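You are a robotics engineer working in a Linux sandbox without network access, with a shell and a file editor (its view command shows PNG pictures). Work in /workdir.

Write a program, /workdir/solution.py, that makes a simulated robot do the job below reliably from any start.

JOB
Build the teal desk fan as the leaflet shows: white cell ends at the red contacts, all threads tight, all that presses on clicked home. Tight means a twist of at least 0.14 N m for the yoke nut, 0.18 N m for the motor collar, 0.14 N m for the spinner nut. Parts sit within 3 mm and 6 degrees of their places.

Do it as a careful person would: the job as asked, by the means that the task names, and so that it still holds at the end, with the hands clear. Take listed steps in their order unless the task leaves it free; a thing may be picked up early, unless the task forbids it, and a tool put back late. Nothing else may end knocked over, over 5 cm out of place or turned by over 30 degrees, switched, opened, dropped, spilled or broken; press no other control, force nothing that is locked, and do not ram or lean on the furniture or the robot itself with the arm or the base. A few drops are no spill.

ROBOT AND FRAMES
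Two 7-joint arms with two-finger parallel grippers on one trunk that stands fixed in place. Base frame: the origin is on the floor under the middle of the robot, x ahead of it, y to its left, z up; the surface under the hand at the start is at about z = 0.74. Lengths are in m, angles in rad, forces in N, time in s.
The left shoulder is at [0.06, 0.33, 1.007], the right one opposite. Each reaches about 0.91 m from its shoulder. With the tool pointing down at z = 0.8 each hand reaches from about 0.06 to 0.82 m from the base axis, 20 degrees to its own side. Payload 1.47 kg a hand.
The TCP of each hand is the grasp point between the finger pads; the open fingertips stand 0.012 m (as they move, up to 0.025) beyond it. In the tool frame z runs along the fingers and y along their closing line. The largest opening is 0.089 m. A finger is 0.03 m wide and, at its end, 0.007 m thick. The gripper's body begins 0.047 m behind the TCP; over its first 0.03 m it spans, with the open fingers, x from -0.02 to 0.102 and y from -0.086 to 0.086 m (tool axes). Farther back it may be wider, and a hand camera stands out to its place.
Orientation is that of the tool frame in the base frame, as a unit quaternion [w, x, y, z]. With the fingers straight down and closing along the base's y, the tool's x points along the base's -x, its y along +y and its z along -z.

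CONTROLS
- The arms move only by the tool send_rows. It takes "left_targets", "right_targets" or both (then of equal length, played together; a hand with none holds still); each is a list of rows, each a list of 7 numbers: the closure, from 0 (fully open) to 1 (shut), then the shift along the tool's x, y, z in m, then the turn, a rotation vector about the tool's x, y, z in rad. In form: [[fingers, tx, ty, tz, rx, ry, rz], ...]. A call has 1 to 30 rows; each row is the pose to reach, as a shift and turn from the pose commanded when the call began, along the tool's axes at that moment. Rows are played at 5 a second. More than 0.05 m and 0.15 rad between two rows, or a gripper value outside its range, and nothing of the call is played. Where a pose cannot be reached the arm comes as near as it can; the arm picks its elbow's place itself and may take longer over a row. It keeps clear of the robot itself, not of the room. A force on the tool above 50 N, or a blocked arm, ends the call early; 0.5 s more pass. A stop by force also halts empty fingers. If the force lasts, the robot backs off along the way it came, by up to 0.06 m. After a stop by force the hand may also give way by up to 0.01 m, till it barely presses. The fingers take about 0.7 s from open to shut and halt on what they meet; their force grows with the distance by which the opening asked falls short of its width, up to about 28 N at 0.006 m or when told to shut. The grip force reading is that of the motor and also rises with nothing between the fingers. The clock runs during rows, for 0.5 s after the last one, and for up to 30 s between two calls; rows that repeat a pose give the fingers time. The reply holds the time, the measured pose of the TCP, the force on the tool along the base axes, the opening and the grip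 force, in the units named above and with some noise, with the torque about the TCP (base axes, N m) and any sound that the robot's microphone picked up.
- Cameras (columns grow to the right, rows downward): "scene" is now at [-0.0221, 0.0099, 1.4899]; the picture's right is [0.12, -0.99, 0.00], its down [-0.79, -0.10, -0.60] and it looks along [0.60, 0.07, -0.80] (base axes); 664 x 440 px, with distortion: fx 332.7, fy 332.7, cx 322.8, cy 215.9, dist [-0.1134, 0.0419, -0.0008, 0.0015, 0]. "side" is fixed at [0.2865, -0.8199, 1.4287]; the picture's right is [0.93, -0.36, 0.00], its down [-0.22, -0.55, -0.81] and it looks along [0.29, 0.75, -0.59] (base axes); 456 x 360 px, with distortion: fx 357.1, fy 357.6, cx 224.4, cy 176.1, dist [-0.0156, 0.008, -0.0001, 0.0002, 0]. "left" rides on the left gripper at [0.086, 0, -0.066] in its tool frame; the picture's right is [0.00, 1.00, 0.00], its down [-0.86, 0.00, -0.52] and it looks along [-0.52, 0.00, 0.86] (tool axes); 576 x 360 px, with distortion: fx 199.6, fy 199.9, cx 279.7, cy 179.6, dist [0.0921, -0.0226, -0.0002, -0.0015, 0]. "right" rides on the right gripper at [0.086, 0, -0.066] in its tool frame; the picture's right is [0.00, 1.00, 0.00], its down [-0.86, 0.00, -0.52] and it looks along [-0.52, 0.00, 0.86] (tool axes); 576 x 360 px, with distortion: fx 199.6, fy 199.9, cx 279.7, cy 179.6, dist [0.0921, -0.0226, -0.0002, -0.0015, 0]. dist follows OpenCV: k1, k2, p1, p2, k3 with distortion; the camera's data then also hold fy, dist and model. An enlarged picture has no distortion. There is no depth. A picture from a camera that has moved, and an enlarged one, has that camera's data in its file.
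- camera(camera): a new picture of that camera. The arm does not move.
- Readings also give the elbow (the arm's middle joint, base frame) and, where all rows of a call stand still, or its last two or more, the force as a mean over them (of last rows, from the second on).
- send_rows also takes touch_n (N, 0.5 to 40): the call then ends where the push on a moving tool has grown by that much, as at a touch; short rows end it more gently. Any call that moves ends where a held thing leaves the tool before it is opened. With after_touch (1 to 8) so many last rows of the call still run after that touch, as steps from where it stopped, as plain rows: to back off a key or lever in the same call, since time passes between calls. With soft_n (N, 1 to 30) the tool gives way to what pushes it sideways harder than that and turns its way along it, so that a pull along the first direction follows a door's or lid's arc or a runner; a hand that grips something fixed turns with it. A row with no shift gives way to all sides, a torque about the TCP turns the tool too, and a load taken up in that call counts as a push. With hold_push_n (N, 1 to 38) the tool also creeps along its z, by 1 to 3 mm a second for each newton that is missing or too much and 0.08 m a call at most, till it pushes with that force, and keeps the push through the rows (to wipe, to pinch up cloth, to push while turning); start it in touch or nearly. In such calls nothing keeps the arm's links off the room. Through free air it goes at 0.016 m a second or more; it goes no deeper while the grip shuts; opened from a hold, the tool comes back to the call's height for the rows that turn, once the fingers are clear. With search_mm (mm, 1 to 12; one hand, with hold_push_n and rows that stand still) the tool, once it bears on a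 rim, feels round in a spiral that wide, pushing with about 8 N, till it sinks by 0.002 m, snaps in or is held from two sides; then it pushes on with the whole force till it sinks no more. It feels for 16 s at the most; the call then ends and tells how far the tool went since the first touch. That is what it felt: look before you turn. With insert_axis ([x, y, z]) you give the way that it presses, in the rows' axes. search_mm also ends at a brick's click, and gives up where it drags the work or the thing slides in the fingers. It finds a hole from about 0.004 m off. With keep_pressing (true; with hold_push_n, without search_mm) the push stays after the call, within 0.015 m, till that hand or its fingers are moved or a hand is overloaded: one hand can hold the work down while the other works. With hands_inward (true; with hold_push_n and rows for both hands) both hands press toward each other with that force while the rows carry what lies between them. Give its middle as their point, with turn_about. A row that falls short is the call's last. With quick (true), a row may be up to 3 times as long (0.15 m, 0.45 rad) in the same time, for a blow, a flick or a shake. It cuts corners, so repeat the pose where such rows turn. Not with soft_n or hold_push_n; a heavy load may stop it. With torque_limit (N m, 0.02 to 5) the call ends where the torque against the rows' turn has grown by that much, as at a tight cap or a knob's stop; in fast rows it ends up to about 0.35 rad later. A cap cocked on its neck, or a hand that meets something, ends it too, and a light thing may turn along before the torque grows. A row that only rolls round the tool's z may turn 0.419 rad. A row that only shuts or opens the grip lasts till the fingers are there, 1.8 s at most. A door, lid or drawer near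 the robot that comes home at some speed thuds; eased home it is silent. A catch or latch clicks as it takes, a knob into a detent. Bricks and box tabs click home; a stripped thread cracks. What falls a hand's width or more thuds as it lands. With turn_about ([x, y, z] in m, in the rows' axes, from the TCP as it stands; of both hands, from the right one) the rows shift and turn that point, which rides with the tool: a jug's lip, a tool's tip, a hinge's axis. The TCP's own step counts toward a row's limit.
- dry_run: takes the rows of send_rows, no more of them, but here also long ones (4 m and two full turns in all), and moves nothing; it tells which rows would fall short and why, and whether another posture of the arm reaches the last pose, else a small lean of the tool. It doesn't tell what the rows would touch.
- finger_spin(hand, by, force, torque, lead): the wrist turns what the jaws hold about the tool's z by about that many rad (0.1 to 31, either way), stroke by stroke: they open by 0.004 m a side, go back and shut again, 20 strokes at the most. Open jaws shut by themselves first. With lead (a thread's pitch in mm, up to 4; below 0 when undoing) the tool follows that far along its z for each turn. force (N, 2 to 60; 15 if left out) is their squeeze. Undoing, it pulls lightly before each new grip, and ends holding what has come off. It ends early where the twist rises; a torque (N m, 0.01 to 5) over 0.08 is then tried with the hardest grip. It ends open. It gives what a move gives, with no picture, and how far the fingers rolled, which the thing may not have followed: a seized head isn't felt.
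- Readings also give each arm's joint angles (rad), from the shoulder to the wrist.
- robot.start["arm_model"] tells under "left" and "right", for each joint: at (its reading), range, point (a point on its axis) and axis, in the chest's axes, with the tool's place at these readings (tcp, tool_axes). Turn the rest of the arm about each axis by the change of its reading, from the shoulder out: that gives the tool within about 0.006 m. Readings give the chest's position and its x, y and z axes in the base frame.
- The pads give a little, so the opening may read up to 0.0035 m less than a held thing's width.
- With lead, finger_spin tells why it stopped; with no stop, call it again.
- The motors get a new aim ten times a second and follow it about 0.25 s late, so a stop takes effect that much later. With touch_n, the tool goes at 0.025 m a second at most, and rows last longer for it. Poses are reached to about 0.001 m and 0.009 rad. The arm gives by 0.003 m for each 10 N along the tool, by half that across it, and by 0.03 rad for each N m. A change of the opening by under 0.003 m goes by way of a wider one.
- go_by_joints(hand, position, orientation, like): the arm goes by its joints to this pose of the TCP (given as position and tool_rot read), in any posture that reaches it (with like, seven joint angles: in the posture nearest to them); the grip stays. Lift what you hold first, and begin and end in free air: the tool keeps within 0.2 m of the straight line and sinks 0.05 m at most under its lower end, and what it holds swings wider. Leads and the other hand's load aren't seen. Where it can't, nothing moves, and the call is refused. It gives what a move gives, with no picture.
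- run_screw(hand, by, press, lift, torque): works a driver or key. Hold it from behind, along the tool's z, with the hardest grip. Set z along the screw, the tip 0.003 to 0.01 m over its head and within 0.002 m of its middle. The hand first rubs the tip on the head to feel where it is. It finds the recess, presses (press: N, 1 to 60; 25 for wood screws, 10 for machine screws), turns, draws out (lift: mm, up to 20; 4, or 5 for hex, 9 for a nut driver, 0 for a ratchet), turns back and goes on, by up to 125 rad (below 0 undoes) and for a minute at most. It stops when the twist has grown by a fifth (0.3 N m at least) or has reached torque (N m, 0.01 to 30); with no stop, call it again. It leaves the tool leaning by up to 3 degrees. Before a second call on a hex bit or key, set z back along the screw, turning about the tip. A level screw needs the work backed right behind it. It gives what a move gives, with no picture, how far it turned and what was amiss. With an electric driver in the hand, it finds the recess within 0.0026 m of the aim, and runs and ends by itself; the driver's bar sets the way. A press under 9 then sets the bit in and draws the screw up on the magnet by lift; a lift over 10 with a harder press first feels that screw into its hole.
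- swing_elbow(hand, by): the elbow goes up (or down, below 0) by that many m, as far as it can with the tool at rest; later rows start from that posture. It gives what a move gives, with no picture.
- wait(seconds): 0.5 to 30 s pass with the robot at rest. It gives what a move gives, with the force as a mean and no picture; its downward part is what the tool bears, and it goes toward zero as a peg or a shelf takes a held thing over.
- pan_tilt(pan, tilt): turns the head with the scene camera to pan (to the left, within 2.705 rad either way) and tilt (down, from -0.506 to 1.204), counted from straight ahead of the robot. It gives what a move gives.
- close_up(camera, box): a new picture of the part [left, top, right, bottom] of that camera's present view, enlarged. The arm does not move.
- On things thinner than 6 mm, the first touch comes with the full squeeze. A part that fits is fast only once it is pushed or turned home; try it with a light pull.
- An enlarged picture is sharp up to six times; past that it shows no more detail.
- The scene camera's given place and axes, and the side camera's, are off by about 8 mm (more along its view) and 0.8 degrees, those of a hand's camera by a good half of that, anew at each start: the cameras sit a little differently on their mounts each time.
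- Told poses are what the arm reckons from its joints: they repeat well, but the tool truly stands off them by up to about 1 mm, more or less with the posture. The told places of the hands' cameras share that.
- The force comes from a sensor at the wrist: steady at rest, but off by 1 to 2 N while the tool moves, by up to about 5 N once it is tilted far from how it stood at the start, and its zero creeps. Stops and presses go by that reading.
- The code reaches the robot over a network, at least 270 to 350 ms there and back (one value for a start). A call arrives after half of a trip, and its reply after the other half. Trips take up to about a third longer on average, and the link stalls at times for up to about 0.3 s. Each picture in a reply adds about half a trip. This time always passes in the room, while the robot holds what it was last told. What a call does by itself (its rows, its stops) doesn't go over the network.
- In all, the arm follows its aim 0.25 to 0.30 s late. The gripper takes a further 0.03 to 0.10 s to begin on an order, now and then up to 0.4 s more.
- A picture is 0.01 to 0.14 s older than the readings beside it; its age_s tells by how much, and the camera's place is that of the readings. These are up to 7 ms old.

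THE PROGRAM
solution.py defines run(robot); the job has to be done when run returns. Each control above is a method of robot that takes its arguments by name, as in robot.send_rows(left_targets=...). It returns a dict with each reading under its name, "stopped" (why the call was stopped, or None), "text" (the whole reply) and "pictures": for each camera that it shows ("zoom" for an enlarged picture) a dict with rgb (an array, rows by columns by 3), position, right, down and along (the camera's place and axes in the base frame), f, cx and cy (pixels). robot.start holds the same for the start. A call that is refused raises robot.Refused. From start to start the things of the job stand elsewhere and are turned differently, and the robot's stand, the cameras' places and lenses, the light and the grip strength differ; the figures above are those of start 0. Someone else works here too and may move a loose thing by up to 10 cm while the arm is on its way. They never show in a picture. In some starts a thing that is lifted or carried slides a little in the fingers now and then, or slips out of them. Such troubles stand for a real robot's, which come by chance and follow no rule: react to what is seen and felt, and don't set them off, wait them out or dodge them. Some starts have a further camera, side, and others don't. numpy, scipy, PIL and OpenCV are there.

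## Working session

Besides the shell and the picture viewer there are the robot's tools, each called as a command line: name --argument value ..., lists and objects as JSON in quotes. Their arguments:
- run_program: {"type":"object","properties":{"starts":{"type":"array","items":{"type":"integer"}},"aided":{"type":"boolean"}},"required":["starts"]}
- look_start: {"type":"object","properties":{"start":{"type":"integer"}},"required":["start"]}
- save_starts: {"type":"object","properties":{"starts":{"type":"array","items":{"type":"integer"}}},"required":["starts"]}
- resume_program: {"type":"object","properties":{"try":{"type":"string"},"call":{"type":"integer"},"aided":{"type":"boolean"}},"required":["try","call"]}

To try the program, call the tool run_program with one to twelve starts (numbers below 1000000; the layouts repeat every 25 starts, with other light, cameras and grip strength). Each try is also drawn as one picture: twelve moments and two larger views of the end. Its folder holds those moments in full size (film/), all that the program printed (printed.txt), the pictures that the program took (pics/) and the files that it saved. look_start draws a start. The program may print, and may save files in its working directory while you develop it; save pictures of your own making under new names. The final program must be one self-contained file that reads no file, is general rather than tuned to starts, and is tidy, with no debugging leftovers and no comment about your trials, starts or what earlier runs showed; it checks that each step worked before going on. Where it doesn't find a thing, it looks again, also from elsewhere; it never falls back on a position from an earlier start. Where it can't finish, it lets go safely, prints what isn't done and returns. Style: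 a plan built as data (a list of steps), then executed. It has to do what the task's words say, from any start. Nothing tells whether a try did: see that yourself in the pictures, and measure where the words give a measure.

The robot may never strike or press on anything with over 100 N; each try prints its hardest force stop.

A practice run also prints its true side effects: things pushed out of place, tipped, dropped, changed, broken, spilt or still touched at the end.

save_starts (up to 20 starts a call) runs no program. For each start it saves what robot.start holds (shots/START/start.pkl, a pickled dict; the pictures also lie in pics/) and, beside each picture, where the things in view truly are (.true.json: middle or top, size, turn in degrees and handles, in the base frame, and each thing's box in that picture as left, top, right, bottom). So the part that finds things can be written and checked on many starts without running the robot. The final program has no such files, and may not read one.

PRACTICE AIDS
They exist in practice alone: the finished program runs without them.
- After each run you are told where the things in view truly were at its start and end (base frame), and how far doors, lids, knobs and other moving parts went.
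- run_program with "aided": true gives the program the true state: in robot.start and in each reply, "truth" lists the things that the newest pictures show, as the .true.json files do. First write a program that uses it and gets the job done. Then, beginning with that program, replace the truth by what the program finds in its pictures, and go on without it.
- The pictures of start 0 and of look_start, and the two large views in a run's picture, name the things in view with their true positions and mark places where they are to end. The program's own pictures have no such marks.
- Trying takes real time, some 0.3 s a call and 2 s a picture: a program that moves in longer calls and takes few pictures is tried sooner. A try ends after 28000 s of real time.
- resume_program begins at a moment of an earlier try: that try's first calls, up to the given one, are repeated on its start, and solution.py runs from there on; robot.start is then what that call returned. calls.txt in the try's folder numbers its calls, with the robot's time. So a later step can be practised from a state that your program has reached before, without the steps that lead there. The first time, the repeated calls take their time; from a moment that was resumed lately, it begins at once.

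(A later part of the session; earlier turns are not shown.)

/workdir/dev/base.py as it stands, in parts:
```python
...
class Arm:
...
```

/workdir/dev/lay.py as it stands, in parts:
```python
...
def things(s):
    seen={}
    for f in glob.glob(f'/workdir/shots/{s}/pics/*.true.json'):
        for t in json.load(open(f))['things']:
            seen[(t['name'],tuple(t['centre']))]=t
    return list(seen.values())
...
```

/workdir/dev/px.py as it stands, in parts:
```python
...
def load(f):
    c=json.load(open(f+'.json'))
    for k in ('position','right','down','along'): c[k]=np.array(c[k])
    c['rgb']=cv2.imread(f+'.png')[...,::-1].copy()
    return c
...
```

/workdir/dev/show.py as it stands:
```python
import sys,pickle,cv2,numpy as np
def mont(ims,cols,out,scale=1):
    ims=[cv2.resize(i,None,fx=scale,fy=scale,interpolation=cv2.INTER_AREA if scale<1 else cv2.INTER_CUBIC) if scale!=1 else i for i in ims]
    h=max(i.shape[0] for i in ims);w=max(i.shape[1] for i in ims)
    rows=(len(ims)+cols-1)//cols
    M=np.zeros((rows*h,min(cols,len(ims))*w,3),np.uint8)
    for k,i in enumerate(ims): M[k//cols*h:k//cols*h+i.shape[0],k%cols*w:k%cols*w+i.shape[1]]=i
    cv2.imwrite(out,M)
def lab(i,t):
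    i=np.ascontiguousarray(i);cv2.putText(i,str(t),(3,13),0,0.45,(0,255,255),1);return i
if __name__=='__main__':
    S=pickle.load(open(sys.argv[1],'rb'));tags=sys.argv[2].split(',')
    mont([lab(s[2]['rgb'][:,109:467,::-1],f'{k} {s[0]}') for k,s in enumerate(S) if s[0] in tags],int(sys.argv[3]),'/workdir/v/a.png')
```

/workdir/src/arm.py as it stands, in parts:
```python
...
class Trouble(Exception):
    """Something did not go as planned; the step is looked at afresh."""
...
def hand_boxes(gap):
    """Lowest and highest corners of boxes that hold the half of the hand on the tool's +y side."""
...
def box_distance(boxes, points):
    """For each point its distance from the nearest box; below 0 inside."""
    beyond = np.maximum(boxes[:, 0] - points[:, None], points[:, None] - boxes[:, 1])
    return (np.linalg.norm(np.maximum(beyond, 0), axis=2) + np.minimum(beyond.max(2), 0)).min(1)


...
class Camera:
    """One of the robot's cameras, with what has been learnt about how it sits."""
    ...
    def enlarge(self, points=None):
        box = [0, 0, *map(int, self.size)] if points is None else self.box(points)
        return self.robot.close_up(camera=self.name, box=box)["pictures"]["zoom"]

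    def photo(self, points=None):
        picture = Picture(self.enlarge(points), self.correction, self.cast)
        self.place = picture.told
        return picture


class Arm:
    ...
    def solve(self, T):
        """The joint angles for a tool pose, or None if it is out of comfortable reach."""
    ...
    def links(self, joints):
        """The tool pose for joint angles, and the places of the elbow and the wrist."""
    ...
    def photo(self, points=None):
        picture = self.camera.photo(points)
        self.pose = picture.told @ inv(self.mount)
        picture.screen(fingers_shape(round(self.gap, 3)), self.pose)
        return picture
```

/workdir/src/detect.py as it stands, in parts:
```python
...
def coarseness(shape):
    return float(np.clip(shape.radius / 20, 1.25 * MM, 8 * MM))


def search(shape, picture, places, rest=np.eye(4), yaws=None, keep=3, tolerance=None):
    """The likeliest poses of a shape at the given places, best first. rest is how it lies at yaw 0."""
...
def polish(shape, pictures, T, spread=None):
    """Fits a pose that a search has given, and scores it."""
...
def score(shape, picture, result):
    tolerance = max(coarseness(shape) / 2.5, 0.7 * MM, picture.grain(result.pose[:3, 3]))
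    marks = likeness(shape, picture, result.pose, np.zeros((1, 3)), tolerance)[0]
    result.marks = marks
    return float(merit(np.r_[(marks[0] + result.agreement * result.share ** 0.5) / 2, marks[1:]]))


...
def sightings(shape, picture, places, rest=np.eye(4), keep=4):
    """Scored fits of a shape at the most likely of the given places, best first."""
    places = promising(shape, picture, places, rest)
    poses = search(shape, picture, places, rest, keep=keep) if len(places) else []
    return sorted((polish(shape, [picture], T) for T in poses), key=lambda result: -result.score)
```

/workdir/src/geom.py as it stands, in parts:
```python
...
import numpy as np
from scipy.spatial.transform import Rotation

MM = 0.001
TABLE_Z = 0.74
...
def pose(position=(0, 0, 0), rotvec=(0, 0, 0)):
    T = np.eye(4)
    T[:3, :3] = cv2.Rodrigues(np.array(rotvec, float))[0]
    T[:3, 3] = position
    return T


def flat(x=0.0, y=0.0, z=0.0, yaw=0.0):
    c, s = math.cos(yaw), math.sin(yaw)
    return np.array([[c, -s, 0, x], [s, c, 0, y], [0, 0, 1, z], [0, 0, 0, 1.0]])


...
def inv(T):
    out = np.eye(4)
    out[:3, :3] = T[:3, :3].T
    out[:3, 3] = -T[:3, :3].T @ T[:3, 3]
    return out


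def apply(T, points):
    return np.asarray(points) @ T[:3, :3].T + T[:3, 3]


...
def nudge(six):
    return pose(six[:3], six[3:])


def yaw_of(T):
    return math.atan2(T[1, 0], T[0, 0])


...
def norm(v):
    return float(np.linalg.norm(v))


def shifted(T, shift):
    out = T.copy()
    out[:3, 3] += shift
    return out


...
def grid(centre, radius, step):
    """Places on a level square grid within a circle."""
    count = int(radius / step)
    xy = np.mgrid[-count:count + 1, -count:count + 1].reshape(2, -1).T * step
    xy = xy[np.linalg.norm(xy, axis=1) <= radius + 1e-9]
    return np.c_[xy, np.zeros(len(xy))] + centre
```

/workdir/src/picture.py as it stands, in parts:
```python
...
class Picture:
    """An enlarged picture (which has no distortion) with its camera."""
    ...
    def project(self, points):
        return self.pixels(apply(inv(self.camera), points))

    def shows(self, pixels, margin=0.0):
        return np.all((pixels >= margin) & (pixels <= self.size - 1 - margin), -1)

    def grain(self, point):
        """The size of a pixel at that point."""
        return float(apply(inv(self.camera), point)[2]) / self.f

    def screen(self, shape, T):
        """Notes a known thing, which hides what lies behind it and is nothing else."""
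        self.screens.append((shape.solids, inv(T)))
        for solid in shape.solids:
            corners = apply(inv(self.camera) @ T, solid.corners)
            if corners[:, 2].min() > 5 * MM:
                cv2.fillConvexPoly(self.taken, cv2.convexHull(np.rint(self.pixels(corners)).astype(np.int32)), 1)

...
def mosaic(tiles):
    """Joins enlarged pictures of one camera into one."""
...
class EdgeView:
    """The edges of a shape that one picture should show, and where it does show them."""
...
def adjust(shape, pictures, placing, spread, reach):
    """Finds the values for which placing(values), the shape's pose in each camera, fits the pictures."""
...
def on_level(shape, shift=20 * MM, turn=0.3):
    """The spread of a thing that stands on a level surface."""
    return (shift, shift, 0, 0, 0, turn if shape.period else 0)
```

```bash
cd /workdir/src; cat > world.py <<'E'


# --------------------------------------------------------------------------
# What is where, and how much room the hands have
# --------------------------------------------------------------------------

STOCK = dict(base=BASE, shell=SHELL, drum=DRUM, grille=GRILLE, yoke=YOKE, impeller=IMPELLER,
             cell1=CELL, cell2=CELL, rack=RACK, board=BOARD, collar=COLLAR, motor=MOTOR, spinner=SPINNER,
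             nut=NUT, knob1=KNOB, knob2=KNOB, cap=CAP, weight1=WEIGHT, weight2=WEIGHT, clip1=CLIP, clip2=CLIP)
FAR = 0.04


@dataclass(eq=False)
class Part:
    name: str
    shape: Shape
    pose: np.ndarray = None
    doubt: float = 0.0
    fitted: bool = False
    pixel: np.ndarray = None

    @property
    def middle(self):
        return apply(self.pose, self.shape.middle)


def bounds(shape, T, margin=0.0):
    """The corners of a box round a shape."""
    low, high = shape.corners.min(0) - margin, shape.corners.max(0) + margin
    return apply(T, list(itertools.product(*zip(low, high))))


class World:
    def __init__(self):
        self.parts = {name: Part(name, shape) for name, shape in STOCK.items()}
        self.leaflet = Part("leaflet", LEAFLET, doubt=0.015)
        self.bench = None

    def standing(self, but=()):
        """Everything whose place is known."""
        return [part for part in (self.leaflet, *self.parts.values()) if part.pose is not None and part not in but]

    def loose(self):
        return [part for part in self.standing() if not part.fitted and part.shape not in (LEAFLET, RACK)]

    def fan(self):
        return [part for part in self.standing() if part.fitted]

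    def places(self, step):
        """A grid over the part of the bench on which things may lie."""
        xy = np.mgrid[-0.39:0.37:step, -0.58:0.58:step].reshape(2, -1).T
        return apply(self.bench, np.c_[xy, np.zeros(len(xy))])

    def gaps(self, T, boxes, but=(), mirrored=False):
        """How far boxes (in the frame T) are from each thing that is near."""
        back, near = inv(T), {}
        parts = self.standing(but)
        fold = (lambda points: np.c_[points[:, 0], np.abs(points[:, 1]), points[:, 2]]) if mirrored else np.asarray
        rough = box_distance(boxes, fold(apply(back, [part.middle for part in parts])))
        for part, distance in zip(parts, rough):
            if distance < part.shape.radius + FAR:
                near[part] = box_distance(boxes, fold(apply(back @ part.pose, part.shape.cloud))).min() - part.doubt
        return near

    def room(self, arm, T, gap, but=(), load=None, joints=None):
        """The room round a hand at T, with its arm and what it carries, by thing; None stands for the furniture."""
        boxes = hand_boxes(round(gap, 3))
        near = self.gaps(T, boxes, but, mirrored=True)
        joints = arm.solve(T) if joints is None else joints
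        if joints is None:
            return {None: -1.0}
        _, elbow, wrist = arm.links(joints)
        limb = np.linspace(elbow, wrist, 6)
        outline = np.array([box[pick, [0, 1, 2]] for box in boxes for pick in itertools.product((0, 1), repeat=3)])
        outline = apply(T, np.vstack([outline, outline * [1, -1, 1]]))
        walls = [(BENCH.corners.max(0)[:2] - apply(inv(self.bench), points)[:, :2]).min() - thick
                 for points, thick in ((outline, 0.0), (limb, 0.065))]
        near[None] = min(*walls, limb[:, 2].min() - TABLE_Z - 0.07, outline[:, 2].min() - TABLE_Z + 2 * MM)
        for part in self.standing(but):
            if np.linalg.norm(limb - part.middle, axis=1).min() < part.shape.radius + 0.1:
                cloud = apply(part.pose, part.shape.cloud[::3])
                near[part] = min(near.get(part, FAR), np.linalg.norm(cloud - limb[:, None], axis=2).min() - 0.065)
        if load is not None:
            shape, hold = load
            box = np.array([[shape.corners.min(0), shape.corners.max(0)]])
            for part, distance in self.gaps(T @ hold, box, but).items():
                near[part] = min(near.get(part, FAR), distance)
            near[None] = min(near[None], bounds(shape, T @ hold)[:, 2].min() - TABLE_Z)
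        return near

    def least_room(self, *arguments, **options):
        return min(FAR, *self.room(*arguments, **options).values())

    def free_floor(self, places, but=()):
        """For each place on the bench, how far the nearest thing or edge is."""
        free = (BENCH.corners.max(0)[:2] - np.abs(apply(inv(self.bench), places)[:, :2])).min(1)
        for part in self.standing(but):
            tree = cKDTree(apply(part.pose, part.shape.cloud)[:, :2])
            free = np.minimum(free, tree.query(places[:, :2])[0] - part.doubt)
        return free
E
cat > eyes.py <<'E'


# --------------------------------------------------------------------------
# Looking: the survey of the bench, close looks, and the hand cameras' mounts
# --------------------------------------------------------------------------

LIKELY = 0.55
MOUNT_SPREAD = (5 * MM, 5 * MM, 8 * MM, 0.012, 0.012, 0.012)


class Eyes:
    def __init__(self, robot, world):
        self.robot, self.world = robot, world
        self.scene = Camera(robot, "scene")
        self.survey_view, self.landmarks = None, []

    def find_bench(self):
        """Finds the leaflet and, by it, the bench."""
        self.robot.pan_tilt(pan=0.0, tilt=0.9)
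        picture = self.scene.photo()
        start = search(LEAFLET, picture, grid((0.85, 0, TABLE_Z), 0.25, 0.01), yaws=(-0.05, 0, 0.05), keep=1)[0]
        self.world.leaflet.pose = fit(LEAFLET, [picture], start, on_level(LEAFLET), 0.02).pose
        picture.screen(LEAFLET, self.world.leaflet.pose)
        places = grid(apply(self.world.leaflet.pose, (-0.22, 0, 0)), 0.1, 0.01)
        start = search(BENCH, picture, places, yaws=(-0.02, 0, 0.02), keep=1)[0]
        self.world.bench = fit(BENCH, [picture], start, on_level(BENCH), 0.02).pose

    def survey(self, wanted):
        """Looks over the whole bench with the scene camera for the wanted parts."""
        corners = [[(x + i, y + k, z) for i in (0, 0.42) for k in (0, 0.42) for z in (0, 0.03)]
                   for x in (-0.42, -0.02) for y in (-0.6, -0.21, 0.18)]
        tiles = [self.scene.enlarge(apply(self.world.bench, tile)) for tile in corners]
        picture = Picture(mosaic(tiles), self.scene.correction, self.scene.cast)
        for part in wanted:
            part.pose = None
        self.sort_out(picture, wanted, self.world.places, 0.012 if len(self.landmarks) < 4 else 0.004)
        self.survey_view = picture
        for part in wanted:
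            part.pixel = None if part.pose is None else picture.project(part.middle)

    def sort_out(self, picture, wanted, places, doubt):
        """Gives the wanted parts the likeliest of what the picture shows, the large ones first."""
        for part in self.world.standing(wanted):
            picture.screen(part.shape, part.pose)
        large = [part for part in wanted if part.shape.radius > 0.05 or part.shape in (CELL, RACK)]
        for group in [[part] for part in large] + [[part for part in wanted if part not in large]]:
            seen = {shape: sightings(shape, picture, places(1.5 * coarseness(shape)), keep=2 + 4 * (len(group) > 1))
                    for shape in {part.shape for part in group}}
            while group:
                rated = [(score(part.shape, picture, sight), part, sight) for part in group for sight in seen[part.shape]]
                value, part, sight = max(rated, key=lambda item: item[0], default=(0, None, None))
                if value < (0.4 if part and part.shape is CELL else LIKELY):
                    break
                part.pose, part.doubt = sight.pose, doubt
                picture.screen(part.shape, part.pose)
                group = [other for other in group if other is not part]
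                trace("seen", part.name, value, sight, picture, part.shape)

    def settle(self, part, T, doubt=0.0):
        """Notes a well measured pose, and corrects by it what only the scene camera has seen."""
        moved = part.pose is None or norm(T[:2, 3] - part.pose[:2, 3]) > 2 * part.doubt + 5 * MM
        part.pose, part.doubt = T, doubt
        pixel, part.pixel = part.pixel, None
        if pixel is None or moved:
            return
        self.landmarks.append((pixel, part.middle))
        pixels, points = (np.array(x) for x in zip(*self.landmarks))
        view = self.survey_view

        def misses(x):
            seen = view.pixels(apply(inv(view.told @ nudge(x)), points))
            return np.r_[(seen - pixels).ravel() / 1.5, x / (0.008, 0.008, 0.012, 0.014, 0.014, 0.014)]

        self.scene.correction = nudge(least_squares(misses, np.zeros(6), loss="soft_l1", x_scale=0.01).x)
        view.camera = view.told @ self.scene.correction
        for other in self.world.standing():
            if other.pixel is not None:
                ray = view.camera[:3, :3] @ np.r_[(other.pixel - view.centre) / view.f, 1]
                middle = view.camera[:3, 3] + ray * (other.middle[2] - view.camera[2, 3]) / ray[2]
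                other.pose = shifted(other.pose, middle - other.middle)
                other.doubt = min(other.doubt, 2 * MM + 0.02 * np.linalg.norm(points - middle, axis=1).min())

    def spot(self, part, picture, radius):
        """Finds a loose part within radius of where it is thought to lie."""
        view = copy.copy(picture)
        view.screens, view.taken, view.clues = list(picture.screens), picture.taken.copy(), {}
        for other in self.world.standing([part]):
            if other.doubt < 5 * MM and other.shape is not RACK and norm(other.middle - part.middle) < 0.25:
                view.screen(other.shape, other.pose)
        places = grid((*part.pose[:2, 3], TABLE_Z), radius, 1.5 * coarseness(part.shape))
        poses = search(part.shape, view, places, keep=2 + 2 * (radius > 0.04))
        spread = (0.02, 0.02, 0.01, 0, 0.3, 0.3) if part.shape is CELL else None
        sight = max((polish(part.shape, [view], T, spread) for T in poses), key=lambda result: result.score)
        trace("spot", part.name, sight.score, sight, view, part.shape)
        return sight

    def glance(self, arm, picture, but=()):
        """Improves the places of the parts that only the scene camera has seen so far."""
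        for part in self.world.standing(but):
            in_view = picture.shows(picture.project(bounds(part.shape, part.pose))).all()
            if part.pixel is not None and in_view and picture.grain(part.middle) < 1.3 * MM:
                sight = self.spot(part, picture, 1.5 * part.doubt + 4 * MM)
                if sight.score > 0.7 and sight.share > 0.8:
                    self.settle(part, sight.pose, 1.5 * MM)

    def calibrate(self, arm, part, pictures):
        """Works out how a hand's camera sits from pictures of one part taken from several sides."""
        sights = [self.spot(part, picture, 0.04) for picture in pictures]
        views = [(picture, sight) for picture, sight in zip(pictures, sights) if sight.score > 0.45]
        if len(views) < 3:
            raise Trouble(f"the {arm.side} hand's camera does not show the {part.name}")
        start = views[0][1].pose
        marks = bounds(part.shape, np.eye(4))
        spread = np.array([*on_level(part.shape), *MOUNT_SPREAD])

        def placing(x):
            return [inv(picture.told @ nudge(x[6:])) @ start @ nudge(x[:6]) for picture, _ in views]

        def misses(x):
            return np.concatenate([x] + [(picture.pixels(apply(place, marks)) - picture.project(apply(sight.pose, marks))).ravel() / 8
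                                         for (picture, sight), place in zip(views, placing(x * spread))])

        rough = least_squares(misses, np.zeros(12), loss="soft_l1").x * spread
        pictures = [picture for picture, _ in views]
        results = []
        for depth in (-6, -3, 0, 3, 6):
            guess = rough + np.eye(12)[8] * depth * MM
            result = adjust(part.shape, pictures, lambda x: placing(guess + x), spread, 3 * MM)
            results.append((result.agreement, guess + result.values, result))
        agreement, values, result = max(results, key=lambda item: item[0])
        trace("calibrate", arm.side, agreement, values[6:] * 1000, [round(r[0], 2) for r in results])
        if agreement < 0.4:
            raise Trouble(f"the pictures of the {part.name} do not agree with each other")
        arm.camera.correction, arm.calibrated = nudge(values[6:]), True
        self.settle(part, start @ nudge(values[:6]))
E
sed -i 's/^from scipy.spatial.transform import Rotation/from scipy.optimize import least_squares\nfrom scipy.spatial import cKDTree\nfrom scipy.spatial.transform import Rotation/' geom.py
cat > ../dev/lib.py <<'E'
import sys,pickle,os,time
sys.path.insert(0,'/workdir/dev')
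for f in ('geom','shape','parts','picture','detect','arm','world','eyes'): exec(compile(open(f'/workdir/src/{f}.py').read(),f'/workdir/src/{f}.py','exec'))
from show import mont,lab
np.set_printoptions(precision=3,suppress=True,linewidth=170)
def draw(im,pic,shape,T,col=(0,255,255),k=1,off=(0,0)):
    ev=EdgeView(shape,pic,inv(pic.camera)@T)
    for p in pic.project(apply(T,ev.points)):
        q=((p-off+0.5)*k-0.5)*16; cv2.circle(im,(int(q[0]),int(q[1])),8,col,-1,cv2.LINE_AA,4)
def trace(*a): print(*[round(x,3) if isinstance(x,float) else x for x in a if not isinstance(x,(Fit,Picture,Shape))])
class R: pass
def fake(s):
    r=R(); r.start=pickle.load(open(f'/workdir/shots/{s}/start.pkl','rb')); return r
E
cat > ../dev/tcal.py <<'E'
from lib import *
r=fake(3); w=World(); e=Eyes(r,w)
S=pickle.load(open('../runs/004_start3/S.pkl','rb'))
import lay
t=[x for x in lay.things(3) if x['name']=='desk fan base'][0]; print(t)
for side in ('left','right'):
    a=Arm(r,side); ss=[s for s in S if s[1]==side]
    print([round(math.degrees(yaw_of(s[4]))) for s in ss],[s[3].round(2) for s in ss])
    for pick in ((0,1,2,3),(4,5,6,7),(1,3,8,9)):
        w.parts['base'].pose=flat(t['centre'][0]+0.01,t['centre'][1]-0.008,0.74,math.radians(t['yaw']))
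        t0=time.time()
        e.calibrate(a,w.parts['base'],[Picture(ss[k][2],cast=a.camera.cast) for k in pick]); print(w.parts['base'].pose[:3,3]*1000,time.time()-t0)
E
cd ../dev; python tcal.py
```

```text
{'name': 'desk fan base', 'centre': [0.597, -0.029, 0.75], 'size': [0.138, 0.128, 0.021], 'yaw': -88.0, 'tilt': 0, 'foot_top_z': [0.74, 0.761], 'box': [142, 160, 221, 211]}
[-30, -100, -170, 40, 110, 110, -170, -100, -10, -170] [array([ 0.55, -0.  ,  0.88]), array([0.61, 0.02, 0.88]), array([ 0.65, -0.02,  0.88]), array([ 0.56, -0.06,  0.88]), array([ 0.61, -0.08,  0.88]), array([0.59, 0.  , 0.85]), array([ 0.56, -0.03,  0.85]), array([ 0.59, -0.06,  0.85]), array([ 0.63, -0.03,  0.85]), array([ 0.57, -0.03,  0.98])]
spot base 0.604
spot base 0.586
spot base 0.656
spot base 0.621
calibrate left 0.678 [ -0.2    -2.313   7.47  -16.191   5.043   3.297] [0.45, 0.45, 0.58, 0.63, 0.68]
[596.477 -28.096 740.   ] 2.106649398803711
spot base 0.602
spot base 0.646
spot base 0.631
spot base 0.617
calibrate left 0.737 [ 2.103 -0.162  7.999 -1.756 -3.748 -8.411] [0.44, 0.46, 0.53, 0.73, 0.74]
[596.524 -27.709 740.   ] 2.9324612617492676
spot base 0.586
spot base 0.621
spot base 0.638
spot base 0.776
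calibrate left 0.748 [ 2.711  1.29   8.019  3.412 -7.873 -3.793] [0.5, 0.5, 0.59, 0.75, 0.74]
[596.81  -28.023 740.   ] 2.025665283203125
[30, 100, 170, -40, -110, -110, 170, 100, 10, 170] [array([ 0.55, -0.05,  0.88]), array([ 0.61, -0.08,  0.88]), array([ 0.65, -0.04,  0.88]), array([0.56, 0.  , 0.88]), array([0.61, 0.02, 0.88]), array([ 0.59, -0.06,  0.85]), array([ 0.56, -0.02,  0.85]), array([0.59, 0.  , 0.85]), array([ 0.63, -0.02,  0.85]), array([ 0.57, -0.02,  0.98])]
spot base 0.861
spot base 0.815
spot base 0.843
spot base 0.84
calibrate right 0.773 [-0.53  -3.066 -1.47   1.421 -2.104 -2.004] [0.49, 0.56, 0.77, 0.63, 0.56]
[596.706 -29.141 740.   ] 1.6510720252990723
spot base 0.806
spot base 0.807
spot base 0.851
spot base 0.831
calibrate right 0.757 [-0.344 -3.887 -1.328 -0.54  -2.787 -0.181] [0.52, 0.75, 0.76, 0.76, 0.56]
[596.641 -29.061 740.   ] 2.0654051303863525
spot base 0.815
spot base 0.84
spot base 0.847
spot base 0.884
calibrate right 0.758 [ 0.119 -2.861 -1.227  3.188 -4.522 -4.34 ] [0.48, 0.64, 0.76, 0.75, 0.52]
[596.782 -29.108 740.   ] 1.8124430179595947
```

```bash
cd /workdir; head -12 runs/007_start0/calls.txt | cut -c1-200; ls runs/007_start0; cat runs/007_start0/printed.txt
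```

```text
1 3.9 s go_by_joints
2 7.6 s go_by_joints
3 9.0 s pan_tilt
4 9.4 s camera
5 9.8 s close_up
6 10.3 s close_up
7 10.7 s close_up
8 11.2 s close_up
9 11.6 s close_up
10 12.1 s close_up
11 12.5 s close_up
V.pkl
calls.txt
film
film.png
pics
printed.txt
solution.py
jgo [0.28 0.33 1.15] err [ 0.0001 -0.0005 -0.0001] q [ 0.   -0.8   0.    2.16  0.    1.78  0.  ] [-0.   -0.8   0.    2.16  0.    1.78 -0.  ] clock 3.9 real 2.7 None
jgo [ 0.28 -0.33  1.15] err [-0.0001  0.0003 -0.0002] q [ 0.   -0.8   0.    2.16  0.    1.78  0.  ] [ 0.   -0.8  -0.    2.16 -0.    1.78  0.  ] clock 7.6 real 3.1 None
```

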